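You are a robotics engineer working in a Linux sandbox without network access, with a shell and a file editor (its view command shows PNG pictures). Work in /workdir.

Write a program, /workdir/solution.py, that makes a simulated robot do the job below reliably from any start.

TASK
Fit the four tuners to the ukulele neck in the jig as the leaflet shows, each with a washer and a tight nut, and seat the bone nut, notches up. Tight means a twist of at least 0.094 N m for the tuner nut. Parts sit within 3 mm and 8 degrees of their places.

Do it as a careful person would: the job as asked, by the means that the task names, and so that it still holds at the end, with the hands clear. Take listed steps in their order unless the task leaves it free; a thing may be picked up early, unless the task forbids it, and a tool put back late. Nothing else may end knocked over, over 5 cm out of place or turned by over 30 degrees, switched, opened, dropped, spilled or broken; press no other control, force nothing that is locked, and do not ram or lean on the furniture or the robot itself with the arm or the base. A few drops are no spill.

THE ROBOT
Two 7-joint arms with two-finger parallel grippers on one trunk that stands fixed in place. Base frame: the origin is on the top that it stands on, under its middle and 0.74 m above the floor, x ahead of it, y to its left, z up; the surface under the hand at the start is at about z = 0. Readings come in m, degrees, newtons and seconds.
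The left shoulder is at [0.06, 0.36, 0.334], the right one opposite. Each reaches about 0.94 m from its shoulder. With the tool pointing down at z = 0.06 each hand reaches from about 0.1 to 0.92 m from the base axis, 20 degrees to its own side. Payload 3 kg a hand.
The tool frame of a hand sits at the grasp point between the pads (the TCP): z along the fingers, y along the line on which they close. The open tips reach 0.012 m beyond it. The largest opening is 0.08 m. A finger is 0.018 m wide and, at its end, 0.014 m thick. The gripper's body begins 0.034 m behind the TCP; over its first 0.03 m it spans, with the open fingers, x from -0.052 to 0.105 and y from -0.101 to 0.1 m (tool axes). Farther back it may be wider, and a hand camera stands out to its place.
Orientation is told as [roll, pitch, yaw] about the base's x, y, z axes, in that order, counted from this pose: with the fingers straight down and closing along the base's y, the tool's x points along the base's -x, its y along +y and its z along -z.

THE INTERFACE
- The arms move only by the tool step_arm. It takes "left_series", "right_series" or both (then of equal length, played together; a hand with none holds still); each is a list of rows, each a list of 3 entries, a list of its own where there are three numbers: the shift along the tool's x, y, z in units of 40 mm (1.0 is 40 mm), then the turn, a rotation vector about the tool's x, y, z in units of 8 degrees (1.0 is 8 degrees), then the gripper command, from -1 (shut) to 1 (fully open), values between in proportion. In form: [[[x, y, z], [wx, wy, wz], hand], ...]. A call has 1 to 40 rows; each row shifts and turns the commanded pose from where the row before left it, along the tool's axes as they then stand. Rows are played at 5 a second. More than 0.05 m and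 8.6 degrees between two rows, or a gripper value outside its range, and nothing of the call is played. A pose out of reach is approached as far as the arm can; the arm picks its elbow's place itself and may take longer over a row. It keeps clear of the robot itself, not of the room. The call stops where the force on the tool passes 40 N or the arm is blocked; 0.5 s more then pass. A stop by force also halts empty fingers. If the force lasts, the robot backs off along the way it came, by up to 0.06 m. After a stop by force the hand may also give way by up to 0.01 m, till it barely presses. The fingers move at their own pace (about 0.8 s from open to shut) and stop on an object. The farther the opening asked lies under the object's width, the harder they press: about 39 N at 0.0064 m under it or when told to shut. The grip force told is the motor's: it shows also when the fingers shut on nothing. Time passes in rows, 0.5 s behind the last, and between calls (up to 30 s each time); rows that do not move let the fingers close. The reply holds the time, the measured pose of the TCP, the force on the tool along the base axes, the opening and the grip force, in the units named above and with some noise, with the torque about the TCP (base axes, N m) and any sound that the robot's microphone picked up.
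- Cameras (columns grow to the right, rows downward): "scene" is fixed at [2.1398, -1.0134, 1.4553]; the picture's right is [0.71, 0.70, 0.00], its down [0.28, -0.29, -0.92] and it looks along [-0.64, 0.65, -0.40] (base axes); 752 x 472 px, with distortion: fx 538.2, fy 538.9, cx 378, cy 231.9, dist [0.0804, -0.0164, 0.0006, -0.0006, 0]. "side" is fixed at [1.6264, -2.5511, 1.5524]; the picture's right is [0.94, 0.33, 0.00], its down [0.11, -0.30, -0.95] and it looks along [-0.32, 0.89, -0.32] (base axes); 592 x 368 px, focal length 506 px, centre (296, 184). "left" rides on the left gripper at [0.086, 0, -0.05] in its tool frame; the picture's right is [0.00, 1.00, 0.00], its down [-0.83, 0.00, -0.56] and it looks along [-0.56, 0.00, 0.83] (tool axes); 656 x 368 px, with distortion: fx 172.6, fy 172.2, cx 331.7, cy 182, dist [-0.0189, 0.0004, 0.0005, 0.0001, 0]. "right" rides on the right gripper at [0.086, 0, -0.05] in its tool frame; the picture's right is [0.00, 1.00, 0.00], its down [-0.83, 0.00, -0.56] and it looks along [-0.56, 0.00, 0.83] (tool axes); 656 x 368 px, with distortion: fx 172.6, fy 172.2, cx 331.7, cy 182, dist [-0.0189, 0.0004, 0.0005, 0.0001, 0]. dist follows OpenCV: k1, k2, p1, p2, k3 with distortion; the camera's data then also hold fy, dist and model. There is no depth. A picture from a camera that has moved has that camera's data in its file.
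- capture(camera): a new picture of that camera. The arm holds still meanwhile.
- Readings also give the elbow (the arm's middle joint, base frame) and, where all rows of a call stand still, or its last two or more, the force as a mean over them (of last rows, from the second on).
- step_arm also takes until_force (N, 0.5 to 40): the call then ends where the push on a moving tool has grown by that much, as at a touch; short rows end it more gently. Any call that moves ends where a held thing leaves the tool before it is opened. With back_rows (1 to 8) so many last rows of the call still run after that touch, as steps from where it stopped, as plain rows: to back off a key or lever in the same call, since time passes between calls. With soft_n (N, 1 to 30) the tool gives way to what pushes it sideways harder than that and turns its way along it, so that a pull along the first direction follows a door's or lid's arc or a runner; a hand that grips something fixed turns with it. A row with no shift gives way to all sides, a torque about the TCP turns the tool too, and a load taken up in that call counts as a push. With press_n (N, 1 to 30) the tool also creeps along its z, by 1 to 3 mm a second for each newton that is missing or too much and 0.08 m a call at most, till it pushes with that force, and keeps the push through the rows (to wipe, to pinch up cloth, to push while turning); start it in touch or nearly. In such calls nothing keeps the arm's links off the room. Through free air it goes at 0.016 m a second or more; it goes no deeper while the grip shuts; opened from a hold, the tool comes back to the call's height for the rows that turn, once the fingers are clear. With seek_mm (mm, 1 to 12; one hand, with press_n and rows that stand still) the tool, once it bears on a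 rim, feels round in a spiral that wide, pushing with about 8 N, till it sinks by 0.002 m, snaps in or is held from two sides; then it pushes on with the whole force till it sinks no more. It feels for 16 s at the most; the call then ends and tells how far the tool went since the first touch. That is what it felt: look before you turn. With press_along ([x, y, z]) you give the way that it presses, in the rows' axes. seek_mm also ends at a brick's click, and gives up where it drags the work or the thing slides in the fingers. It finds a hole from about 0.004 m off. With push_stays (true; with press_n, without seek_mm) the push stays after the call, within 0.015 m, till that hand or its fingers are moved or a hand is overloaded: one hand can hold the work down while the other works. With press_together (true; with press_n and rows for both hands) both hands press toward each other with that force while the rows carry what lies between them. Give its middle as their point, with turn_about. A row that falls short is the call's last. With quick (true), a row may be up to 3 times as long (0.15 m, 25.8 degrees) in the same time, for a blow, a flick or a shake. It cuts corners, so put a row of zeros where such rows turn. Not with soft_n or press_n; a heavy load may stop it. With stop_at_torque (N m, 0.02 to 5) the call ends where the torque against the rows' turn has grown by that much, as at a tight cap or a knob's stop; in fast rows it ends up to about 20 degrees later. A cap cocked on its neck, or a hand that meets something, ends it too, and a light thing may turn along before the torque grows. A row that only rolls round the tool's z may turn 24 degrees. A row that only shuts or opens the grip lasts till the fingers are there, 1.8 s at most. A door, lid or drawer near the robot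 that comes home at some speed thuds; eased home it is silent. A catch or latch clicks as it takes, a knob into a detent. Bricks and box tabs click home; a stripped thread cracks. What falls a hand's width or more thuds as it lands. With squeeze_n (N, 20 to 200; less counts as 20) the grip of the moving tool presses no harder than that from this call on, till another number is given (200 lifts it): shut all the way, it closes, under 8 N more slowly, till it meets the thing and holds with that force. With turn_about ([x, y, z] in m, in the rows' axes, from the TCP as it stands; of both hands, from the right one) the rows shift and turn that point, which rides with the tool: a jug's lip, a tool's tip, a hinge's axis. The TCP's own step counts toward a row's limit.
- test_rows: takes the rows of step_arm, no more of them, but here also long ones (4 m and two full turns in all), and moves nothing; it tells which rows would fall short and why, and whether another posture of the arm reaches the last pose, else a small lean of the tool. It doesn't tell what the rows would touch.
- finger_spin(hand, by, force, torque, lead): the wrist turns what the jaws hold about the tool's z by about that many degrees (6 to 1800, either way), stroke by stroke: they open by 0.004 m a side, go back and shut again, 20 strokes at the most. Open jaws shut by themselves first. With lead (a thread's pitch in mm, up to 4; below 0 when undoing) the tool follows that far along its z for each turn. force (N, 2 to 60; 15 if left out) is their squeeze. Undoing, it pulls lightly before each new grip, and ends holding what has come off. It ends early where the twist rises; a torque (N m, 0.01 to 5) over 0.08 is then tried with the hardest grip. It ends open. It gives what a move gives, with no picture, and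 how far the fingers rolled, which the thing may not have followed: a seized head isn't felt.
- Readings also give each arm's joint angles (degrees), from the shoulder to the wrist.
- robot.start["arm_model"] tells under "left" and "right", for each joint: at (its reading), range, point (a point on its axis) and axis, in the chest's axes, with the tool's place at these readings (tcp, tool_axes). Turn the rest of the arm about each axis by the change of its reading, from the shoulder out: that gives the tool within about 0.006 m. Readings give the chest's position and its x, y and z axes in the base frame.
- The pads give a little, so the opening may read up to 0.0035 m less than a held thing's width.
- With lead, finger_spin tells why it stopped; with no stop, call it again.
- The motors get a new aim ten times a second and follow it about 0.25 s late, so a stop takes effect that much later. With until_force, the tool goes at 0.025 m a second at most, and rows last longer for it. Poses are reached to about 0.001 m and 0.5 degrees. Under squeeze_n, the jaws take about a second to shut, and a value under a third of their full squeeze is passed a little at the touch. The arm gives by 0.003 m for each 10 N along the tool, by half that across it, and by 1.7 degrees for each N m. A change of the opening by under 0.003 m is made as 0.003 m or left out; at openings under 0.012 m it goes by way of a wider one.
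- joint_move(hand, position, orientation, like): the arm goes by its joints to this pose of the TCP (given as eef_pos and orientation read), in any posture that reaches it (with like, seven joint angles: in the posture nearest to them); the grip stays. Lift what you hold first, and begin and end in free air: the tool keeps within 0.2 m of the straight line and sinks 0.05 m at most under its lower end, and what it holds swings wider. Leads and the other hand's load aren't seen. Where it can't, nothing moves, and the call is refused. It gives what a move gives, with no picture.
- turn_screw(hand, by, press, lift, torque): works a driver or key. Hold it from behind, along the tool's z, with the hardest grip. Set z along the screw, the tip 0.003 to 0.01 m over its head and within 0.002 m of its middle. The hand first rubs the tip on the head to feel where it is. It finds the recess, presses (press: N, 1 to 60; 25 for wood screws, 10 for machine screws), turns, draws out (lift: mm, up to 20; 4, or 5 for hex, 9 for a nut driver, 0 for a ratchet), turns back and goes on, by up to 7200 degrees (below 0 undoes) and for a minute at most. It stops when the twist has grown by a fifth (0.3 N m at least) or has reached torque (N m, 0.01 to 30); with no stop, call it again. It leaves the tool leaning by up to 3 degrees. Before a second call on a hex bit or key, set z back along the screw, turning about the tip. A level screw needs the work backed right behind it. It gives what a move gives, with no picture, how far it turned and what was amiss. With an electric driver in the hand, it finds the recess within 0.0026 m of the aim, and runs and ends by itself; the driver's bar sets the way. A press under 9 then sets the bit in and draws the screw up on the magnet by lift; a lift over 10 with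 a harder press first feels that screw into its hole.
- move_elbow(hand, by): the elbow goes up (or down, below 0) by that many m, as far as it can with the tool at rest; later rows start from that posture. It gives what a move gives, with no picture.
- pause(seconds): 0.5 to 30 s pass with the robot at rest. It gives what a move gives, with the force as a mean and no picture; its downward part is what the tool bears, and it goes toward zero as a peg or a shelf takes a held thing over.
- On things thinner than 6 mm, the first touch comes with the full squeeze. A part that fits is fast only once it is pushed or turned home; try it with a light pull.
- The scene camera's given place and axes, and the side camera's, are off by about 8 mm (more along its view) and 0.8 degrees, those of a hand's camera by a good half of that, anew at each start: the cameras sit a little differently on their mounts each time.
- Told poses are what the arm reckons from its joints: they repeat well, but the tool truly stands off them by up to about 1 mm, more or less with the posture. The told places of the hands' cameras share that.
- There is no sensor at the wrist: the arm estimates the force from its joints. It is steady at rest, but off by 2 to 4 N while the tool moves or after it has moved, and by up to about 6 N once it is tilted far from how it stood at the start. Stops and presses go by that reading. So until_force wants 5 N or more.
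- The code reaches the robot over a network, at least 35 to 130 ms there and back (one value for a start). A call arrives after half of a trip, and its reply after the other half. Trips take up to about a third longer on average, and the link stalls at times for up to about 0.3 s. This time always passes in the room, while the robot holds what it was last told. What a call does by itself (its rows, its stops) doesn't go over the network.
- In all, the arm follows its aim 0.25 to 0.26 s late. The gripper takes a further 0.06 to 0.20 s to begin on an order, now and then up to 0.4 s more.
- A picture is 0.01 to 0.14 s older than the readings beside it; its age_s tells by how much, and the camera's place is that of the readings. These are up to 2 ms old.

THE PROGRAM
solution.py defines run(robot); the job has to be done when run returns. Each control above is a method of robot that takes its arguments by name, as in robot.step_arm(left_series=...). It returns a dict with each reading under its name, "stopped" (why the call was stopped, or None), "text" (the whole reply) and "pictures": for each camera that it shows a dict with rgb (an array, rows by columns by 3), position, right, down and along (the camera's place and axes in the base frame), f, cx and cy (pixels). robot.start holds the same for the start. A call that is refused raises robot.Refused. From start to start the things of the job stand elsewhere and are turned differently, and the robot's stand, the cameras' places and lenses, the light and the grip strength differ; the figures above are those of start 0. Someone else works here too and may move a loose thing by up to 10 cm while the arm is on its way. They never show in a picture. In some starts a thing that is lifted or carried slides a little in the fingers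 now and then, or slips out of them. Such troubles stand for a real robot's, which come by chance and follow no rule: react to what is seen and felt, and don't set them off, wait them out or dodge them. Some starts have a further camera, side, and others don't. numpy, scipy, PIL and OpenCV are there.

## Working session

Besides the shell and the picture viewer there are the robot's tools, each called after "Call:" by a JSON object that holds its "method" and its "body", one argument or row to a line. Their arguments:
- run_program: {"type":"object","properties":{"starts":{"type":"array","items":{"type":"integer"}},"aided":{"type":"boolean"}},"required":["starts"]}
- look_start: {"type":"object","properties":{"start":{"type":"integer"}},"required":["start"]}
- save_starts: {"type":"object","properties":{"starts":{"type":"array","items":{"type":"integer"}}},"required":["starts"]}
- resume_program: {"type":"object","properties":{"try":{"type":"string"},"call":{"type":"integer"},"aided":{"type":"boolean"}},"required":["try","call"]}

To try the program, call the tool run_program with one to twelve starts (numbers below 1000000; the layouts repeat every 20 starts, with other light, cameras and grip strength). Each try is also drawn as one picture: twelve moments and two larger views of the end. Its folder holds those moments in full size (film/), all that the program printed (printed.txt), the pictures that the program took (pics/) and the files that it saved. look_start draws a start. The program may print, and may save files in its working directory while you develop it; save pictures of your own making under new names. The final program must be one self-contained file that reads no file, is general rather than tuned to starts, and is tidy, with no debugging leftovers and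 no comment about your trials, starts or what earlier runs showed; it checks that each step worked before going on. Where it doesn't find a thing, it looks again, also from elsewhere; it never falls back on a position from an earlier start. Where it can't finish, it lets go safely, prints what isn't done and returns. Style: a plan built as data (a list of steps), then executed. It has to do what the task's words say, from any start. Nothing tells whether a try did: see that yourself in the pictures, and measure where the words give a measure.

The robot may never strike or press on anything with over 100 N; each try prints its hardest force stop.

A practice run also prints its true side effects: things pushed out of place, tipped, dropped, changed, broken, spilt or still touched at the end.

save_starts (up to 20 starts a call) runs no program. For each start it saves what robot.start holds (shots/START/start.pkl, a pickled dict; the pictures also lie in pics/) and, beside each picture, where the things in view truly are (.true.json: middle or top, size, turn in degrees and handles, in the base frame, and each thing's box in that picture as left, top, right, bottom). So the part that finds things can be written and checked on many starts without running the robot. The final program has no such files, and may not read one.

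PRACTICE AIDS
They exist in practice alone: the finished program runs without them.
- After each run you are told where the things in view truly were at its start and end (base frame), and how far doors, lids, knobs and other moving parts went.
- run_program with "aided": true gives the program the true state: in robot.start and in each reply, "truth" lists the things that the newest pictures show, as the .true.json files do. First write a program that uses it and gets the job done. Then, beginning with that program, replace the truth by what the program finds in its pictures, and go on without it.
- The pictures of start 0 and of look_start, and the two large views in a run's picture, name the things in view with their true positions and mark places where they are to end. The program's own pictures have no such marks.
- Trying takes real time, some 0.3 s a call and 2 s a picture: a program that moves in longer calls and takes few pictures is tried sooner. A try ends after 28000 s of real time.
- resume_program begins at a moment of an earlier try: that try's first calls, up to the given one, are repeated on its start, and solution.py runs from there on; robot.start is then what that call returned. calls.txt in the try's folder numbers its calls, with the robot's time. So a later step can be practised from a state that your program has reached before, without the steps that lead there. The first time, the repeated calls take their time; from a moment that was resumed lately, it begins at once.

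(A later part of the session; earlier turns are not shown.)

View /workdir/v/a.png

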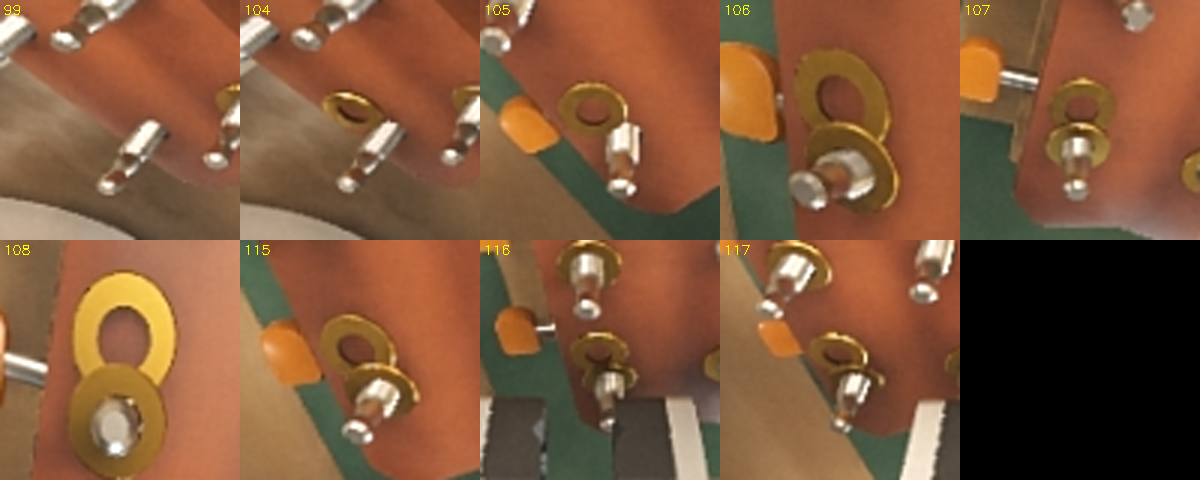

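```bash
cd /workdir && wc -l src/* && cat src/90_job*
```

```text
   129 src/10_geometry.py
   249 src/20_shapes.py
   268 src/30_vision.py
   295 src/40_find.py
   160 src/50_arm.py
   126 src/60_bench.py
   330 src/70_stock.py
   390 src/80_handling.py
   250 src/90_job.py
  2197 total
# ---------------------------------------------------------------- the job

NUT_TORQUE = 0.16  # N m, well over what counts as tight
THREAD_PITCH = 1.0
THREAD_LENGTH = POCKET_FLOOR + BUSH_TOP - HEAD_TOP - WASHER_HEIGHT  # above the washer

PRESSES = {WASHER_KIND: (12.5, 6), BONE_KIND: (0, 14)}  # opening of the jaws and force


class Job(Handler):
    """The steps of the leaflet."""

    def fit_part(self, kind, count):
        """Fit small parts of a kind till this many are in place."""
        for _ in range(3 + count - len(self.fitted(kind))):
            if len(self.fitted(kind)) >= count:
                return
            part = self.locate(kind)
            arm, seat = self.arms_for(part.centre)[0], self.seat_near(part)
            try:
                if kind is NUT_KIND and seat is not None and tilt(part.pose) < 20:
                    self.finish_nut(arm, part, seat)
                elif self.seat_of(part) is not None:
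                    part.seat = self.seat_of(part)
                elif kind is WASHER_KIND and seat is not None:
                    self.settle(arm, part, seat)
                else:
                    self.bring_home(part)
            finally:
                part.snags += part.seat is None
        if len(self.fitted(kind)) < count:
            raise Trouble(f"the {kind.name} could not be set up for fitting")

    def bring_home(self, part):
        taken = self.take_to_fit(part)
        if taken is None:
            return self.rearrange(part)
        arm, grasp, seat = taken
        self.insert(arm, seat, grasp.lowest)
        if part.kind is NUT_KIND:
            return self.tighten(arm, part, seat, grasp, THREAD_LENGTH)
        self.let_go(arm)
        self.settle(arm, part, seat)

    def settle(self, arm, part, seat):
        """Press a washer or the bone nut home with the fingertips, and look whether the part sits in its seat."""
        part.put(self.jig.pose @ seat)
        if part.kind in PRESSES:
            arm.asked_opening, force = PRESSES[part.kind]
            top = tool_down((*part.pose[:2, 3], part.high[2] + FINGERTIP), tool_yaw(arm.aim))
            self.travel(arm, raised(top, 22))
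            arm.grip(arm.asked_opening)
            arm.feel(raised(top, -3), 2, force)
            arm.move(raised(top, 25), stride=8)
        part.seat = self.seat_of(part) if self.inspect(arm, part) else None
        if part.seat is None:
            raise Trouble(f"the {part.kind.name} is not seen in its place")
        self.move_jig(self.jig.pose)

    def finish_nut(self, arm, nut, seat):
        """Tighten a nut that is already on its post."""
        height = np.clip(nut.pose[2, 3] - seat[2, 3], 0, THREAD_LENGTH)
        nut.put(shift(*apply(self.jig.pose @ seat, height * Z)) @ turn(Z, bearing(nut.pose[:3, 0])))
        grasp = min((grasp for grasp in RECIPES[NUT].grasps if grasp.lowest is not None),
                    key=lambda grasp: arm.strain(nut.pose @ grasp.pose))
        if not self.reach_round(arm, nut, grasp, grasp.width + RELEASE):
            raise Stuck("the nut on the post cannot be reached")
        self.tighten(arm, nut, seat, grasp, height)

    def tighten(self, arm, nut, seat, grasp, height):
        """Run a nut down from a height over its seat till the twist has twice risen to the torque."""
        lowest = apply(self.jig.pose @ seat, grasp.pose[:3, 3])
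        arm.load, arm.held_width, stops = None, grasp.width, 0
        while stops < 2 and height > -6:
            arm.read(self.robot.finger_spin(hand=arm.name, by=720, force=25, torque=NUT_TORQUE, lead=THREAD_PITCH))
            arm.forget_aim()
            arm.asked_opening, twisted = arm.opening, "twist" in (arm.reply["stopped"] or "")
            stops += twisted
            height -= THREAD_PITCH * (arm.reply["fingers rolled"] if twisted else 720) / 360
            arm.move(shift(*lowest + max(0, height) * Z - arm.aim[:3, 3]) @ arm.aim)  # the strokes let the hand drift
        self.let_go(arm)
        nut.put(raised(self.jig.pose @ seat, max(0, height)))
        if stops < 2 or height > 2.5:
            raise Trouble("the nut does not get tight on its washer")
        nut.seat = seat

    def make_room(self):
        """Move away the parts that the hand could not get at with the neck in the jig."""
        lying = self.neck.pose
        for kind in (NUT_KIND, BONE_KIND):
            self.find_missing(kind)
        for part in self.loose(NUT_KIND) + self.loose(BONE_KIND):
            self.neck.put(self.jig.pose)
            near = NECK.distance(apply(inverse(self.jig.pose), [part.centre + 50 * Z]))[0] < 80
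            hemmed_in = near and not self.can_take(part)
            self.neck.put(lying)
            failures = part.snags + self.mirages_at(part.centre)
            if hemmed_in and failures < 2 and part in self.things and self.can_take(part):
                part.snags += 1
                if self.inspect(self.call_on(self.arms_for(part.centre)[0]), part):
                    self.rearrange(part)

    def check_tuners(self, views, least):
        """Tell whether all tuners are seen in their pockets; those that are not count as loose again."""
        for tuner in self.fitted(TUNER_KIND):
            if match(tuner.shape, tuner.pose, views, self.screens(tuner.centre, tuner)) < least:
                tuner.seat = None
        return len(self.fitted(TUNER_KIND)) == TUNER_KIND.count

    def fit_neck(self):
        """Put the neck over the posts; it goes to its rest first if it lies badly or a tuner is out."""
        for _ in range(5):
            covering = flat_distance(apply(self.neck.pose, HEAD_MIDDLE), apply(self.jig.pose, HEAD_MIDDLE)) < 70
            if not covering:
                self.check_tuners(self.measure_jig(self.call_on(self.right), 90), 0.4)
                self.fit_part(TUNER_KIND, TUNER_KIND.count)
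            views = self.measure_neck()
            if covering and is_at_jig_height(self.neck.pose, 2.2):
                self.neck.seat = SEATS[NECK][0]
                self.move_jig(levelled(self.neck.pose))
                self.refit_jig(views)
            ready = not covering or self.check_tuners(views, 0.25)
            if ready and self.neck.seat is not None:
                return
            self.move_neck(ready)
        raise Trouble("the neck is not seen to lie in the jig")

    def move_neck(self, into_jig):
        """Move the neck into the jig if that is wanted and can be done, or else onto its rest."""
        self.neck.seat = None
        try:
            taken = into_jig and self.take_to_fit(self.neck)
            if taken:
                return self.lower_neck(*taken)
            self.rearrange(self.neck)
        finally:
            self.neck.snags += 1
        if tilt(self.neck.pose) > 10:  # it rolls on when it is let go
            self.find_fixtures()

    def lower_neck(self, arm, grasp, seat):
        """Lower the neck with the left hand while the right one watches."""
        recipe = RECIPES[NECK]
        self.travel(arm, self.over(arm, seat, self.lift(arm) - 18))
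        self.travel(arm, self.over(arm, seat, recipe.hover + 4))
        self.watch_neck(self.looks(self.right, apply(self.neck.pose, HEAD_MIDDLE), [(60, 0)], 95, 90))
        for height in (recipe.hover, recipe.hover - 3, 25, 14, 5):
            arm.move(self.over(arm, seat, height), stride=2, until_force=recipe.force)
            self.watch_neck([self.right.look()])
        arm.feel(self.over(arm, seat, grasp.lowest), 2, recipe.force)
        if self.height_over(arm, seat) > 12:
            raise Trouble("the neck does not go down over the posts")
        self.let_go(arm)

    def watch_neck(self, views):
        """Measure how the neck lies in the left hand."""
        frame = self.neck.pose @ shift(*HEAD_MIDDLE)
        pose = fit(NECK, self.neck.pose, views, (3, 3, 3, 1, 1, 0.5), COARSE, frame=frame)
        if match(NECK, pose, views, self.fitted(TUNER_KIND)) < 0.28:
            raise Trouble("the neck's head is not seen where it should be")
        self.left.hold = inverse(self.left.pose) @ pose
        self.neck.put(pose)

    def clear_hands(self, unwind=False):
        self.park(self.left, unwind)
        self.park(self.right, unwind)

    def handle_slip(self, arm):
        """Open jaws that have shut on nothing or may have caught the work; else the part has only turned in them."""
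        part, between_jaws = arm.load, Thing(finger_shape(0), arm.pose)
        if part.kind:
            self.note_loss(part, arm)
        if arm.opening < 0.35 or any(between_jaws.clearance(thing) < 1 for thing in self.things if thing is not part):
            arm.release()
            if part.kind:
                self.things.remove(part)

    def recover(self):
        """After a trouble: back away from the work, and put down what is still held."""
        reply, loads = self.robot.pause(seconds=1), [self.left.load, self.right.load]
        for arm in (self.left, self.right):
            arm.read(reply)
            arm.forget_aim()
            if arm.has_slipped:
                self.handle_slip(arm)
            if arm.pose[2, 3] < 130:
                arm.move(drawn_back(arm.aim, 45), stride=8, until_force=15)
        for arm in (self.left, self.right):
            if arm.load:
                self.set_aside(self.call_on(arm))
        if self.neck and self.neck in loads:
            self.find_fixtures()


@dataclass(frozen=True)
class Step:
    name: str
    action: object
    arguments: tuple = ()


def one_by_one(kind, name):
    return [Step(f"{name} {count}", Job.fit_part, (kind, count)) for count in range(1, kind.count + 1)]


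PLAN = [
    Step("find the jig and the neck", Job.find_fixtures),
    Step("calibrate the left camera", Job.calibrate, ("left",)),
    Step("find the small parts", Job.survey, (SURVEY_CENTRES[1], KINDS[1:])),
    Step("calibrate the right camera", Job.calibrate, ("right",)),
    Step("find the tuners", Job.survey, (SURVEY_CENTRES[0], KINDS[:1])),
    *one_by_one(TUNER_KIND, "put in tuner"),
    Step("make room for the neck", Job.make_room),
    Step("lower the neck over the posts", Job.fit_neck),
    *one_by_one(WASHER_KIND, "put on washer"),
    *one_by_one(NUT_KIND, "screw on and tighten nut"),
    Step("seat the bone nut", Job.fit_part, (BONE_KIND, 1)),
    Step("move the hands clear", Job.clear_hands)]
SWINGS = (0, 45, -45, 90, -90, 20, 0, -20, 65, -65)  # one for each try of a step
FIT_ERRORS = (ValueError, IndexError, cv2.error)  # raised where pictures leave nothing to fit to


def carry_out(job, step):
    """Try a step till it works; tells whether it did."""
    trouble = None
    for job.swing in SWINGS:
        try:
            if trouble:
                job.recover()
            if isinstance(trouble, Stuck):
                job.clear_hands(unwind=True)
            if isinstance(trouble, Astray):
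                job.find_fixtures()
            step.action(job, *step.arguments)
            return True
        except (Trouble, job.robot.Refused, *FIT_ERRORS) as error:
            print(f"{step.name}: {error}")
            trouble = error
    return False


def run(robot):
    job = Job(robot)
    for number, step in enumerate(PLAN):
        if not carry_out(job, step):
            print("Not done:", "; ".join(step.name for step in PLAN[number:-1]))
            carry_out(job, Step("let go", Job.recover))
            carry_out(job, PLAN[-1])
            return
    print("The tuners, washers, nuts and the bone nut are fitted.")
```

```bash
cd /workdir && cat src/70_stock*
```

```text
# ---------------------------------------------------------------- keeping track of things

OVERVIEWS = [(560, -40, 180), (480, -40, 180), (470, -220, 90), (430, -40, 0)]  # tool x, y and yaw
SURVEY = [(90, 0, 90), (90, 120, 90), (-90, 120, 90), (-90, 0, 90), (0, -60, 0)]  # ahead, outward and yaw
SURVEY_CENTRES = [(70, -350, 10), (70, 350, 10), (70, -110, 10), (70, 110, 10)]  # on the mat
HEAD_MIDDLE = (0, -150, HEAD_TOP)


def over_posts(height, yaws, side=0):
    return [shift(x, y, height) @ turn(Z, yaw) for x, y in POSTS if x * side >= 0 for yaw in yaws]


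SEATS = {  # in the jig's frame
    TUNERS[1]: over_posts(POCKET_FLOOR, [0], 1),
    TUNERS[-1]: over_posts(POCKET_FLOOR, [180], -1),
    NECK: [np.eye(4)],
    WASHER: over_posts(HEAD_TOP, range(0, 360, 30)),
    NUT: over_posts(HEAD_TOP + WASHER_HEIGHT, range(0, 360, 30)),
    BONE: [shift(0, SLOT_Y, SLOT_FLOOR) @ turn(Z, yaw) for yaw in (-90, 90)]}


def flat_distance(first, second):
    return np.linalg.norm((np.asarray(first) - second)[:2])


def is_at_jig_height(neck, tolerance):
    """Whether the neck lies level at the height where nothing but the jig holds it."""
    return abs(neck[2, 3]) < tolerance and tilt(neck) < 3


class Stock(Bench):
    """The bench, kept up to date from pictures."""

    def __init__(self, robot):
        super().__init__(robot)
        self.mat = self.leaflet = self.jig = self.neck = None
        self.calibrated = []
        self.mirages = []  # places where a part was believed to be and was not
        self.losses = []  # kind and place of the parts that were lost, and the arm that had them
        self.fresh_loss = False

    def parts(self, kind):
        return [thing for thing in self.things if thing.kind is kind]

    def fitted(self, kind):
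        return [part for part in self.parts(kind) if part.seat is not None]

    def loose(self, kind):
        return [part for part in self.parts(kind) if part.seat is None]

    def missing(self, kind):
        return kind.count - len(self.parts(kind))

    def vacant(self, part):
        """The seats for a part that no other one has taken."""
        taken = [other.seat[:3, 3] for other in self.fitted(part.kind) if other is not part]
        return [seat for seat in SEATS[part.shape] if all(flat_distance(seat[:3, 3], place) > 5 for place in taken)]

    def seat_near(self, part):
        """The vacant seat that a part is in or right above, if any."""
        local, centre = inverse(self.jig.pose) @ part.pose, part.shape.centre
        seats = [seat for seat in self.vacant(part)
                 if flat_distance(apply(seat, centre), apply(local, centre)) < 3 and local[2, 3] > seat[2, 3] - 5]
        return min(seats, key=lambda seat: gap(seat, local)[1], default=None)

    def seat_of(self, part):
        """The seat in which a part is seen to sit, if any."""
        seat, local = self.seat_near(part), inverse(self.jig.pose) @ part.pose
        if seat is None:
            return None
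        distance, angle = gap(seat, local)
        if part.shape is WASHER:  # its post keeps it in place, and its shine blurs its tilt
            return seat if distance < 3 and tilt(local) < 15 else None
        return seat if distance < 2.2 and angle < 7 else None

    def ground(self):
        return Ground([self.mat, self.jig] + [self.neck] * (self.neck.seat is not None))

    def screens(self, place, but=None):
        """The things that may hide a place from a camera."""
        return [thing for thing in self.things
                if thing is not but and (thing.kind is None or flat_distance(thing.centre, place) < 100)]

    def forget(self, part):
        self.things.remove(part)
        self.mirages.append(part.centre)

    def note_loss(self, part, arm=None):
        self.losses.append((part.kind, part.centre, arm))
        self.fresh_loss = True

    def mirages_at(self, place):
        return sum(flat_distance(place, mirage) < 7 for mirage in self.mirages)

    def move_jig(self, pose):
        self.jig.put(pose)
        for thing in self.things:
            if thing.seat is not None:
                thing.put(pose @ thing.seat)

    # ------------------------------------------------------------ the jig and the neck

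    def find_fixtures(self):
        """Find the mat, the leaflet, the jig and the neck from high above."""
        arm, views, tuners = self.call_on(self.right), [], self.fitted(TUNER_KIND)
        for x, y, yaw in OVERVIEWS[:4 if self.things else 3]:  # the last one is close to the leaflet
            self.travel(arm, tool_down((x, y + self.swing, 290), yaw))
            views.append(arm.look())
        mat = self.mat.pose if self.calibrated else find_mat(views)
        leaflet, _ = find_flat(LEAFLET, mat @ shift(-207), (30, 130), 6, views)
        before = self.neck.pose if self.things else mat
        neck, neck_score = find_upright_neck(mat, before, views)
        if neck_score < 0.4:
            neck, neck_score = find_fallen_neck(mat, before, views)
        if tuners and is_at_jig_height(neck, 5):
            jig, jig_score = fit(NECK, levelled(neck), views, FLAT), neck_score
        else:
            jig, jig_score = find_flat(JIG, self.jig.pose if self.calibrated else mat,
                                       (110, 110) if self.swing else (40, 60), 12, views, [Thing(NECK, neck), *tuners])
        if neck_score < 0.35 or jig_score < (0.25 if tuners else 0.4):
            raise Trouble("the jig and the neck were not both found")
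        if not self.things:
            self.things = [Thing(shape, mat) for shape in (MAT, LEAFLET, JIG, NECK)]
            self.mat, self.leaflet, self.jig, self.neck = self.things
        for thing, pose in zip(self.things, (mat, leaflet, jig, neck)):
            thing.put(pose)
        self.move_jig(jig)

    def calibrate(self, name):
        """Measure where a camera sits on its hand, from views of the jig all round."""
        arm, views = self.call_on(getattr(self, name)), []
        for yaw, y, height in ((0, -150, 100), (90, -150, 100), (180, -150, 100), (180, 20, 170), (0, 60, 170)):
            views += self.looks(arm, apply(self.jig.pose, (0, y, BLOCK_TOP)), [(30, 0)], height, -yaw * arm.side)
        before = arm.mount
        jig = fit_mount(arm, JIG, self.jig.pose, views, (10, 8, 6) + COARSE, [self.neck])
        if match(JIG, jig, views, [self.neck]) < 0.55:
            arm.mount = before
            raise Astray(f"the {name} camera's pictures do not agree on the jig")
        self.move_jig(jig)
        self.mat.put(best_fit(MAT, [self.mat.pose, jig], views, (2, 2, 0, 0, 0, 0.5), COARSE[1:], self.things[1:4])[0])
        self.calibrated.append(arm)

    def look_at_head(self, arm, yaw=None):
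        return self.looks(arm, apply(self.jig.pose, HEAD_MIDDLE), AROUND, 105, yaw, 3)

    def refit_jig(self, views):
        """Correct the jig's place, by the neck once that is in it; tells whether the pictures show it."""
        frame = self.jig.pose @ shift(*HEAD_MIDDLE)
        shape, hiding = (JIG, self.things[3:]) if self.neck.seat is None else (NECK, self.things[4:])
        hiding = [thing for thing in hiding if thing in self.screens(frame[:3, 3])]
        pose = fit(shape, self.jig.pose, views, (2, 2, 0, 0, 0, 0.3), COARSE, hiding, frame)
        shown = match(shape, pose, views, hiding) > 0.3
        if shown:
            self.move_jig(pose)
        return shown

    def measure_jig(self, arm, yaw=None):
        views = self.look_at_head(arm, yaw)
        if not self.refit_jig(views):
            raise Astray("the jig is not where it was")
        return views

    def measure_neck(self):
        """Measure from close by how the neck lies."""
        arm, views = self.call_on(self.left), []
        for y, height, count in ((HEAD_MIDDLE[1], 100, 3), (60, 130, 2)):
            place = apply(self.neck.pose, NECK_AXIS + y * Y)
            views += self.looks(arm, place + max(0, HEAD_TOP - place[2]) * Z, AROUND, height, count=count)
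        poses = search(NECK, scattered([self.neck.pose], NECK_AXIS, 4000, (5, 8, 5), (2, 8, 2)), views, 2.5, 8, 4)
        pose, score = best_fit(NECK, [self.neck.pose, *poses], views,
                               (3, 3, 3, 2, 2, 1), (6, 5) + COARSE, self.things[4:])
        if score < 0.3:
            raise Astray("the neck is not where it was")
        self.neck.put(pose)
        return views

    # ------------------------------------------------------------ the small parts

    def is_distinct(self, part):
        """Whether a part is not merely another one, seen again."""
        return all(np.linalg.norm(part.centre - other.centre) > 8 for other in self.things[4:]
                   if other is not part and (other.kind is part.kind or other.seat is None))

    def is_new(self, part):
        """Whether a part that was made out in pictures can be one of the missing ones."""
        return (self.missing(part.kind) > 0 and self.is_distinct(part)
                and (not part.score or all(part.clearance(other) > -1.5 for other in self.things[4:])))

    def is_plain(self, part, views):
        """Whether pictures from afar leave no doubt of a part; stray edges and corners resemble rings."""
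        tilted = tilt(part.pose) > 15
        return (part.score > part.kind.sure + 0.1 * tilted and not (tilted and part.shape in (WASHER, NUT))
                and not self.mirages_at(part.centre)
                and (part.kind is not NUT_KIND or tint(NUT_KIND, part.centre, views, self.things[:4]) > 0.07))

    def notice(self, kind, views, centre):
        """Add the missing parts of a kind that the pictures show plainly; gives the doubtful ones, likeliest first."""
        def is_open(spot):
            return (-150 < apply(inverse(self.mat.pose), spot)[0] < 258 and flat_distance(spot, centre) < 330
                    and all(part.shape.distance(apply(inverse(part.pose), [spot]))[0] > 4 for part in self.things[4:]))

        ground, cells, hunches = self.ground(), centre + grid(steps(230, 1.5), steps(230, 1.5))[:, :, 0], []
        pegs = apply(self.mat.pose, outline(PEGS, PEG_SHOULDER + 1)) if kind is WASHER_KIND else []
        places = sorted(spots(kind, cells, views, ground, self.things[:4]), key=self.mirages_at)
        for candidates, thorough, most in ((pegs, False, 4), (places, False, 10), (places, True, 4)):
            found = [identify(kind, spot, views, ground, self.screens(spot), thorough)
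                     for spot in list(filter(is_open, candidates))[:most + self.missing(kind)] if self.missing(kind)]
            for part in sorted(found, key=lambda part: -part.score):
                on_post = kind is NUT_KIND and self.seat_near(part) is not None
                if part.score > 0.75 * kind.sure and self.is_new(part) and not on_post:
                    (self.things if self.is_plain(part, views) else hunches).append(part)
        hunches.sort(key=lambda part: self.mirages_at(part.centre) - part.score)
        mere_spots = [Thing(kind.shapes[0], shift(*spot - kind.anchor), kind) for spot in filter(is_open, places)
                      if kind in (NUT_KIND, BONE_KIND) or self.swing]
        return hunches[:2] + mere_spots[:3]

    def follow_up(self, hunches):
        """Keep those of some doubtful parts that two close looks bear out."""
        refuted = []
        for part in filter(self.is_new, hunches):
            place = part.centre
            if len(refuted) < 5 and all(flat_distance(place, other) > 7 for other in refuted):
                self.things.append(part)
                arm = self.call_on(self.arms_for(place)[0])
                if not (self.inspect(arm, part) and self.inspect(arm, part, 80)):
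                    refuted.append(place)
        self.mirages += refuted

    def survey(self, centre, kinds):
        """Look for missing parts about a place on the mat."""
        centre = apply(self.mat.pose, centre)
        arm, views = self.call_on(self.arms_for(centre)[0]), []
        for ahead, outward, yaw in SURVEY:
            target = np.clip(centre + (ahead, outward * arm.side, 0), (300, -600, 10), (640, 600, 10))
            views += self.looks(arm, target, [(50, 0)], 190, -yaw * arm.side)
        for hunches in [self.notice(kind, views, centre) for kind in kinds if self.missing(kind)]:
            self.follow_up(hunches)

    def search_head(self, kind):
        """Look for a part that has fallen into one of its seats or onto the neck's head."""
        views, hunches = self.measure_jig(self.call_on(self.arms_for(self.jig.centre)[0])), []
        hiding = self.screens(apply(self.jig.pose, HEAD_MIDDLE))
        for shape in kind.shapes:
            seated = [raised(self.jig.pose @ seat @ turn(Z, yaw), height) for yaw in steps(12, 6)
                      for seat in self.vacant(Thing(shape, self.jig.pose, kind)) for height in np.arange(0, 8, 1.6)]
            options = [(seated, 0.28)] if seated else []
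            if shape in (WASHER, NUT):
                places = apply(self.jig.pose, grid(steps(30, 1.5), steps(52, 1.5) - 152, [HEAD_TOP]))
                options.append((spread(kind.flat_turns, places), 0.8 * kind.sure))
            for poses, least in options:
                found = [Thing(shape, pose, kind, match(shape, pose, views, hiding))
                         for pose in search(shape, np.array(poses), views, 1.0, 1, 8)]
                hunches += [part for part in found if part.score > least]
        self.follow_up(sorted(hunches, key=lambda part: -part.score))

    def find_missing(self, kind):
        """Look for the parts of a kind that are not accounted for, first where they were lost."""
        self.losses, self.fresh_loss = [loss for loss in self.losses if self.missing(loss[0])], False
        losses = [loss[1:] for loss in self.losses[::-1] if loss[0] is kind][:2]
        kinds = sorted(KINDS, key=lambda other: other is not kind)[:4 if self.swing else 1]
        for place, _ in losses:
            near_head = flat_distance(place, apply(self.jig.pose, HEAD_MIDDLE)) < 110
            if self.missing(kind) and near_head and (kind is TUNER_KIND or self.neck.seat is not None):
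                self.search_head(kind)
            if self.missing(kind):
                self.survey(apply(inverse(self.mat.pose), place), kinds)
        for arm in {arm.name: arm for _, arm in losses if arm and kind is WASHER_KIND and self.missing(kind)}.values():
            self.tip_out(arm, apply(self.mat.pose, (145, 60 * arm.side, MAT_TOP)))
        for centre in sorted(SURVEY_CENTRES, key=lambda centre: sum(
                flat_distance(apply(self.mat.pose, centre), place) for place, _ in losses)):
            if self.missing(kind):
                self.survey(centre, kinds)

    def least_match(self, part):
        """Less proof is needed of a part at a seat, where it is expected and partly hidden."""
        return part.kind.sure * (1.0 if self.seat_near(part) is None else 0.7)

    def second_look(self, part, views):
        """What the pictures show where a part is believed to be."""
        spot = apply(part.pose, part.kind.anchor_of(part.shape))
        scene = part.kind, spot, views, self.ground(), self.screens(spot, part)
        found = identify(*scene, False, [part.pose])
        if found.score < self.least_match(part) + 0.1 or tilt(found.pose) > 3:
            found = max(found, identify(*scene, True, [found.pose]), key=lambda option: option.score)
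        return found

    def inspect(self, arm, part, swing=0):
        """Look at a part and its neighbours till it is seen where it was last seen; tells whether it is there."""
        for _ in range(3):
            place = part.centre
            try:
                views = self.looks(arm, place, AROUND, 105, tool_yaw(arm.aim) + swing, 3)
            except Trouble:
                self.forget(part)
                raise
            if self.seat_near(part) is not None:
                self.refit_jig(views)
            neighbours = [other for kind in KINDS for other in self.loose(kind)
                          if other is not part and flat_distance(other.centre, place) < 60]
            for other in [part] + neighbours:
                found = self.second_look(other, views)
                if found.score > (self.least_match(found) if other is part else other.score):
                    other.shape, other.score = found.shape, found.score
                    other.put(found.pose)
                elif other is part or found.score < 0.6 * other.kind.sure:
                    self.forget(other)
            if part in self.things and not self.is_distinct(part):
                self.things.remove(part)
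            if part not in self.things or np.linalg.norm(part.centre - place) < 3.5:
                return part in self.things
            swing = 80
        self.forget(part)
        return False

    def locate(self, kind):
        """A loose part of a kind, seen from close by: one that lies on the work, or else one that stands well."""
        for _ in range(4):
            if self.fresh_loss or not self.loose(kind):
                self.find_missing(kind)
            if not self.loose(kind):
                break
            part = min(self.loose(kind), key=lambda part: (
                part.snags + tilt(part.pose) / 60 - part.score - 9 * (part.centre[2] > BLOCK_TOP)))
            if self.inspect(self.call_on(self.arms_for(part.centre)[0]), part):
                return part
            self.note_loss(part)
        self.things = [thing for thing in self.things if thing.kind is None or thing.seat is not None]
        raise Trouble(f"no loose {kind.name} was found")  # it may have been taken for another part
```

```bash
cd /workdir && cat src/50_arm* src/60_bench*
```

```text
# ---------------------------------------------------------------- an arm

WIDEST = 80  # opening of the jaws
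RELEASE = 9  # how much wider than a part the jaws open to let go
UPPER_ARM_LENGTH, FOREARM_LENGTH = 327, 393


class Arm:
    """One arm, its gripper and its camera."""

    def __init__(self, robot, name):
        self.robot, self.name = robot, name
        self.side = 1 if name == "left" else -1
        self.shoulder = np.add(robot.start["arm_model"][name]["point"][0], robot.start["chest position"]) * 1000
        self.load, self.hold, self.held_width = None, np.eye(4), 0.0  # what it carries, and how
        self.read(robot.start)
        self.home, self.easy_joints = tool_down((480, 520 * self.side, 260), -45 * self.side), self.joints
        self.aim, self.aim_doubt, self.asked_opening = self.pose, 0.3, self.opening
        picture = robot.start["pictures"][name]
        camera = shift(*np.array(picture["position"]) * 1000)
        axes = np.stack([picture["right"], picture["down"], picture["along"]], 1)
        camera[:3, :3] = Rotation.from_matrix(axes).as_matrix()
        self.mount = self.told_mount = inverse(self.pose) @ camera

    def read(self, reply):
        self.reply = reply
        self.pose = shift(*np.array(reply[self.name + "_eef_pos"]) * 1000)
        angles = reply[self.name + "_orientation"]
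        self.pose[:3, :3] = Rotation.from_euler("xyz", angles, degrees=True).as_matrix()
        self.pose = self.pose @ FINGERS_DOWN
        self.opening, self.joints = reply[self.name + "_width"] * 1000, list(reply[self.name + "_joint angles"])
        self.elbow_height = reply[self.name + "_elbow"][2] * 1000
        if self.load:
            self.load.put(self.pose @ self.hold)

    @property
    def flipped(self):
        """Whether the wrist has turned over, which cuts the arm's reach."""
        return abs(self.joints[4]) > 100

    @property
    def slumped(self):
        """Whether the elbow has swung aside and hangs much lower than it need."""
        return self.elbow_height < apply(self.forearm(self.pose).pose, FOREARM_LENGTH * Z)[2] - 110

    def holds(self, width):
        return width - 3.5 < self.opening < width + 2.5

    @property
    def has_slipped(self):
        """Whether the load has turned in the jaws or has left them."""
        return self.load is not None and not self.holds(self.held_width)

    def row(self, motion=np.eye(4)):
        return [(motion[:3, 3] / 40).tolist(), (turn_vector(motion) / 8).tolist(),
                float(np.clip(self.asked_opening / 40 - 1, -1, 1))]

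    def rows_through(self, poses, stride, swing):
        way = [self.aim, *between([self.aim, *poses], stride, swing)]
        return [self.row(inverse(start) @ end) for start, end in zip(way, way[1:])]

    def play(self, rows, **options):
        """Play rows; tells whether all of them were played."""
        for first in range(0, len(rows), 40):
            self.read(self.robot.step_arm(**{self.name + "_series": rows[first:first + 40]}, **options))
            if self.reply["stopped"] or any("out of reach" in key for key in self.reply):
                return False
        return True

    def move(self, *poses, stride=35.0, swing=8.0, **options):
        """Go through the poses in straight lines; tells whether nothing stopped the move."""
        whole = self.play(self.rows_through(poses, stride, swing) + [self.row()] * 2, **options)
        self.aim_doubt += 0.03 + (gap(self.aim, poses[-1])[0] / 250) ** 2
        self.aim = poses[-1]
        distance, angle = gap(self.aim, self.pose)
        if not whole or distance > 1.5 + 4 * ("until_force" in options):
            self.forget_aim()
        elif distance < 1.5:  # readings scatter about the commanded pose, so they are averaged
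            share = self.aim_doubt / (self.aim_doubt + 1)
            self.aim, self.aim_doubt = blend(self.aim, self.pose, share), share
        return whole and distance < 12 and angle < 4

    def feel(self, pose, stride, force):
        """Move towards a pose till something is in the way; a touch counts when it is felt twice."""
        for _ in range(4):
            before = self.pose
            if self.move(pose, stride=stride, until_force=force) or self.has_slipped or gap(before, self.pose)[0] < 1.2:
                return

    def forget_aim(self):
        self.aim, self.aim_doubt = self.pose, 1.0

    def can_follow(self, poses):
        rows = self.rows_through(poses, 400, 45)[:40]
        return not any("fall short" in key for key in self.robot.test_rows(**{self.name + "_series": rows}))

    def unwind(self):
        """Rise and go home by the joints, into a posture like that at the start."""
        self.move(shift(40, 0, max(0, 220 - self.aim[2, 3])) @ self.aim, until_force=20)
        self.read(self.robot.joint_move(hand=self.name, position=(self.home[:3, 3] / 1000).tolist(),
                                        orientation=[0, 0, tool_yaw(self.home)], like=self.easy_joints))
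        self.forget_aim()

    def grip(self, opening, squeeze=200):
        self.asked_opening = opening
        self.play([self.row()], squeeze_n=squeeze)

    def release(self):
        self.load = None
        self.grip(max(self.held_width, self.opening) + RELEASE)

    def centre_jaws(self, pose):
        """Nudge the jaws till their middle is that of a tool pose."""
        for _ in range(3):
            miss = (inverse(self.pose) @ pose)[1, 3]
            if abs(miss) > 0.25:
                self.move(self.aim @ shift(0, 0.8 * miss, 0))

    def look(self):
        return View(self.robot.capture(camera=self.name)["pictures"][self.name], self)

    def viewpoint(self, eye, yaw, pitch=0.0):
        """The tool pose that has the camera at the eye; pitch turns its view downward."""
        return shift(*eye) @ turn(Z, yaw) @ turn(Y, pitch) @ FINGERS_DOWN @ shift(*-self.mount[:3, 3])

    def wrist(self, pose):
        """Where the forearm ends at a tool pose, and the angle of the last joint there."""
        inward = apply(inverse(pose), self.shoulder + 100 * Z) * (1, 1, 0)
        return apply(pose, 88 * unit(inward) - 207 * Z), wrap(self.side * bearing(inward) + 45) - 45

    def reaches(self, pose, spare=10.0, nearest=195.0):
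        """Whether the elbow and the last joint, with degrees to spare, allow a tool pose."""
        wrist, roll = self.wrist(pose)
        return nearest < np.linalg.norm(wrist - self.shoulder) < 690 and abs(roll + 45) < 164 - spare

    def strain(self, pose):
        """A cost that grows towards the ends of the ranges of the elbow and the last joint."""
        wrist, roll = self.wrist(pose)
        return 20 * ((roll + 45) / 164) ** 4 + 2 * max(0, 220 - np.linalg.norm(wrist - self.shoulder))

    def forearm(self, pose):
        """The forearm at a tool pose, with the elbow up."""
        wrist = self.wrist(pose)[0]
        span = np.linalg.norm(self.shoulder - wrist)
        cosine = (span ** 2 + FOREARM_LENGTH ** 2 - UPPER_ARM_LENGTH ** 2) / (2 * span * FOREARM_LENGTH)
        rise = np.arccos(np.clip(cosine, -1, 1))
        slope = np.degrees(np.arcsin((self.shoulder - wrist)[2] / span) + rise)
        return Thing(FOREARM, shift(*wrist) @ turn(Z, bearing(self.shoulder - wrist)) @ turn(Y, 90 - slope))

    def sweep(self, start, end):
        """Poses from start to end that turn the hand the way that the last joint allows."""
        about_this = (self.side * (self.wrist(end)[1] - self.wrist(start)[1])
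                      + wrap(bearing(end[:3, 3] - self.shoulder) - bearing(start[:3, 3] - self.shoulder)))
        whole = about_this + wrap(tool_yaw(end) - tool_yaw(start) - about_this)
        unturned = about(end[:3, 3], turn(Z, -whole)) @ end
        count = int(max(1, np.ceil(abs(whole) / 24)))
        way = [blend(start, unturned, (i + 1) / count) for i in range(count)]
        return [about(pose[:3, 3], turn(Z, whole * (i + 1) / count)) @ pose for i, pose in enumerate(way)]


# ---------------------------------------------------------------- the bench: free ways and looks

DETOURS = [(0, 0, 1)] + [(ahead, outward, first_rise)  # how a way leaves its ends; the share that it rises first
                         for ahead, outward in ((60, 0), (40, 70), (130, 0)) for first_rise in (1, 0.4, 0)]
AROUND = [(20, 55), (85, 0), (20, -55), (0, 0), (85, 65), (85, -65), (140, 0)]  # camera behind and aside of a point


class Bench:
    """What stands where, and moving the arms among it."""

    def __init__(self, robot):
        self.robot = robot
        self.left, self.right = Arm(robot, "left"), Arm(robot, "right")
        self.things = []
        self.swing = 0.0  # added to the yaw of all looks, so that a second look differs from the first

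    def other(self, arm):
        return self.right if arm is self.left else self.left

    def room(self, arm, pose, opening=None, ignore=None):
        """The least gap around an arm at a tool pose: as things are now, or planned with an opening."""
        moving = [Thing(finger_shape(round(opening or max(arm.opening, arm.asked_opening))), pose),
                  Thing(HAND, pose), arm.forearm(pose)]
        standing = [thing for thing in self.things if thing not in (ignore, arm.load)]
        if not opening:
            other = self.other(arm)
            standing += [Thing(HAND, other.pose), Thing(finger_shape(round(other.opening)), other.pose)]
            moving += [Thing(arm.load.shape, pose @ arm.hold)] if arm.load else []
        return min([part.low[2] for part in moving] + [part.clearance(thing) for part in moving for thing in standing])

    def route(self, arm, end):
        """A way to a pose that is free and within reach: straight, or else over and round things."""
        ends = arm.aim, end
        tight = [(pose[:3, 3], self.room(arm, pose) - 1) for pose in ends]

        def free(pose):
            needed = min([9.0] + [room + 0.2 * np.linalg.norm(pose[:3, 3] - place) for place, room in tight])
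            at_an_end = any(np.linalg.norm(pose[:3, 3] - place) < 40 for place, _ in tight)
            return (at_an_end or arm.reaches(pose, 0)) and self.room(arm, pose) >= needed

        def free_way(way):
            poses = list(between(way, 12, 7))
            return all(map(free, poses[::4])) and all(map(free, poses))

        @lru_cache
        def leg(which, height, detour):
            (ahead, outward, first_rise), pose = DETOURS[detour], ends[which]
            rise = max(0, height - pose[2, 3])
            way = [pose] + [raised(pose, first_rise * rise)] * 2 + [shift(ahead, outward * arm.side, rise) @ pose]
            return way if free_way(way) else None

        options = [(0, 0, 0)] + sorted(
            itertools.product((50, 90, 130, 170, 215), *[range(len(DETOURS))] * 2),
            key=lambda option: option[0] + sum(np.hypot(*DETOURS[detour][:2]) for detour in option[1:]))
        refusals = 0
        for height, leaving, arriving in options:
            out, back = leg(0, height, leaving), leg(1, height, arriving)
            middle = out and back and arm.sweep(out[-1], back[-1])
            if middle and free_way(out[-1:] + middle):
                way = out[1:] + middle + back[-2::-1] if height else middle
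                if arm.can_follow(way):
                    return way
                refusals += 1
                if refusals > 12:
                    break
        return None

    def travel(self, arm, end):
        way = self.route(arm, end)
        if way is None:
            raise Stuck(f"no free way for the {arm.name} arm")
        self.follow(arm, way)

    def follow(self, arm, way):
        if not arm.move(*way):
            raise Trouble(f"the {arm.name} arm was stopped on its way")

    def park(self, arm, unwind=False):
        """Bring an arm home, by its joints if its posture is in the way."""
        at_home = np.linalg.norm((arm.aim - arm.home)[:3, 3]) < 20
        way = not (at_home or arm.flipped) and self.route(arm, arm.home)
        if way:
            self.follow(arm, way)
        if unwind or arm.flipped or not (way or at_home):
            arm.unwind()

    def arms_for(self, place):
        return sorted((self.left, self.right), key=lambda arm: np.linalg.norm(arm.shoulder - place))

    def call_on(self, arm):
        """Clear the bench for an arm."""
        self.park(self.other(arm))
        if arm.flipped or (arm.slumped and not arm.load):
            self.park(arm, unwind=True)
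        return arm

    def tip_out(self, arm, place):
        """Tilt a hand over a place, so that a small part that rides on its fingers slides off."""
        upright = tool_down(place + 50 * Z, self.swing - 45 * arm.side)
        self.travel(self.call_on(arm), upright)
        for pose in (upright @ turn(Y, 55), upright):
            self.travel(arm, pose)

    def looks(self, arm, target, offsets, height=120, yaw=None, count=None):
        """Pictures of a point from camera places (behind, aside) of it, at a yaw that is free."""
        yaw = (tool_yaw(arm.aim) if yaw is None else yaw) + self.swing
        count = count or len(offsets)
        options = itertools.product((0, 20, 35), (0, 35, 70), np.arange(-165, 181, 15))
        for pitch, higher, swing in sorted(options, key=lambda o: 5 * o[0] + 3 * o[1] + abs(o[2])):
            poses = [arm.viewpoint(target + (height + higher + 1.2 * pitch) * Z - behind * level(yaw + swing)
                                   + aside * level(yaw + swing + 90), yaw + swing, pitch)
                     for behind, aside in offsets]
            poses = [pose for pose in poses if arm.reaches(pose, 20, 215) and self.room(arm, pose) > 9][:count]
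            way = len(poses) == count and self.route(arm, poses[0])
            if way:
                self.follow(arm, way)
                views = [arm.look()]
                for pose in poses[1:]:
                    way = self.route(arm, pose)
                    if way:
                        self.follow(arm, way)
                        views.append(arm.look())
                return views
        raise Stuck("no free place to look from")
```

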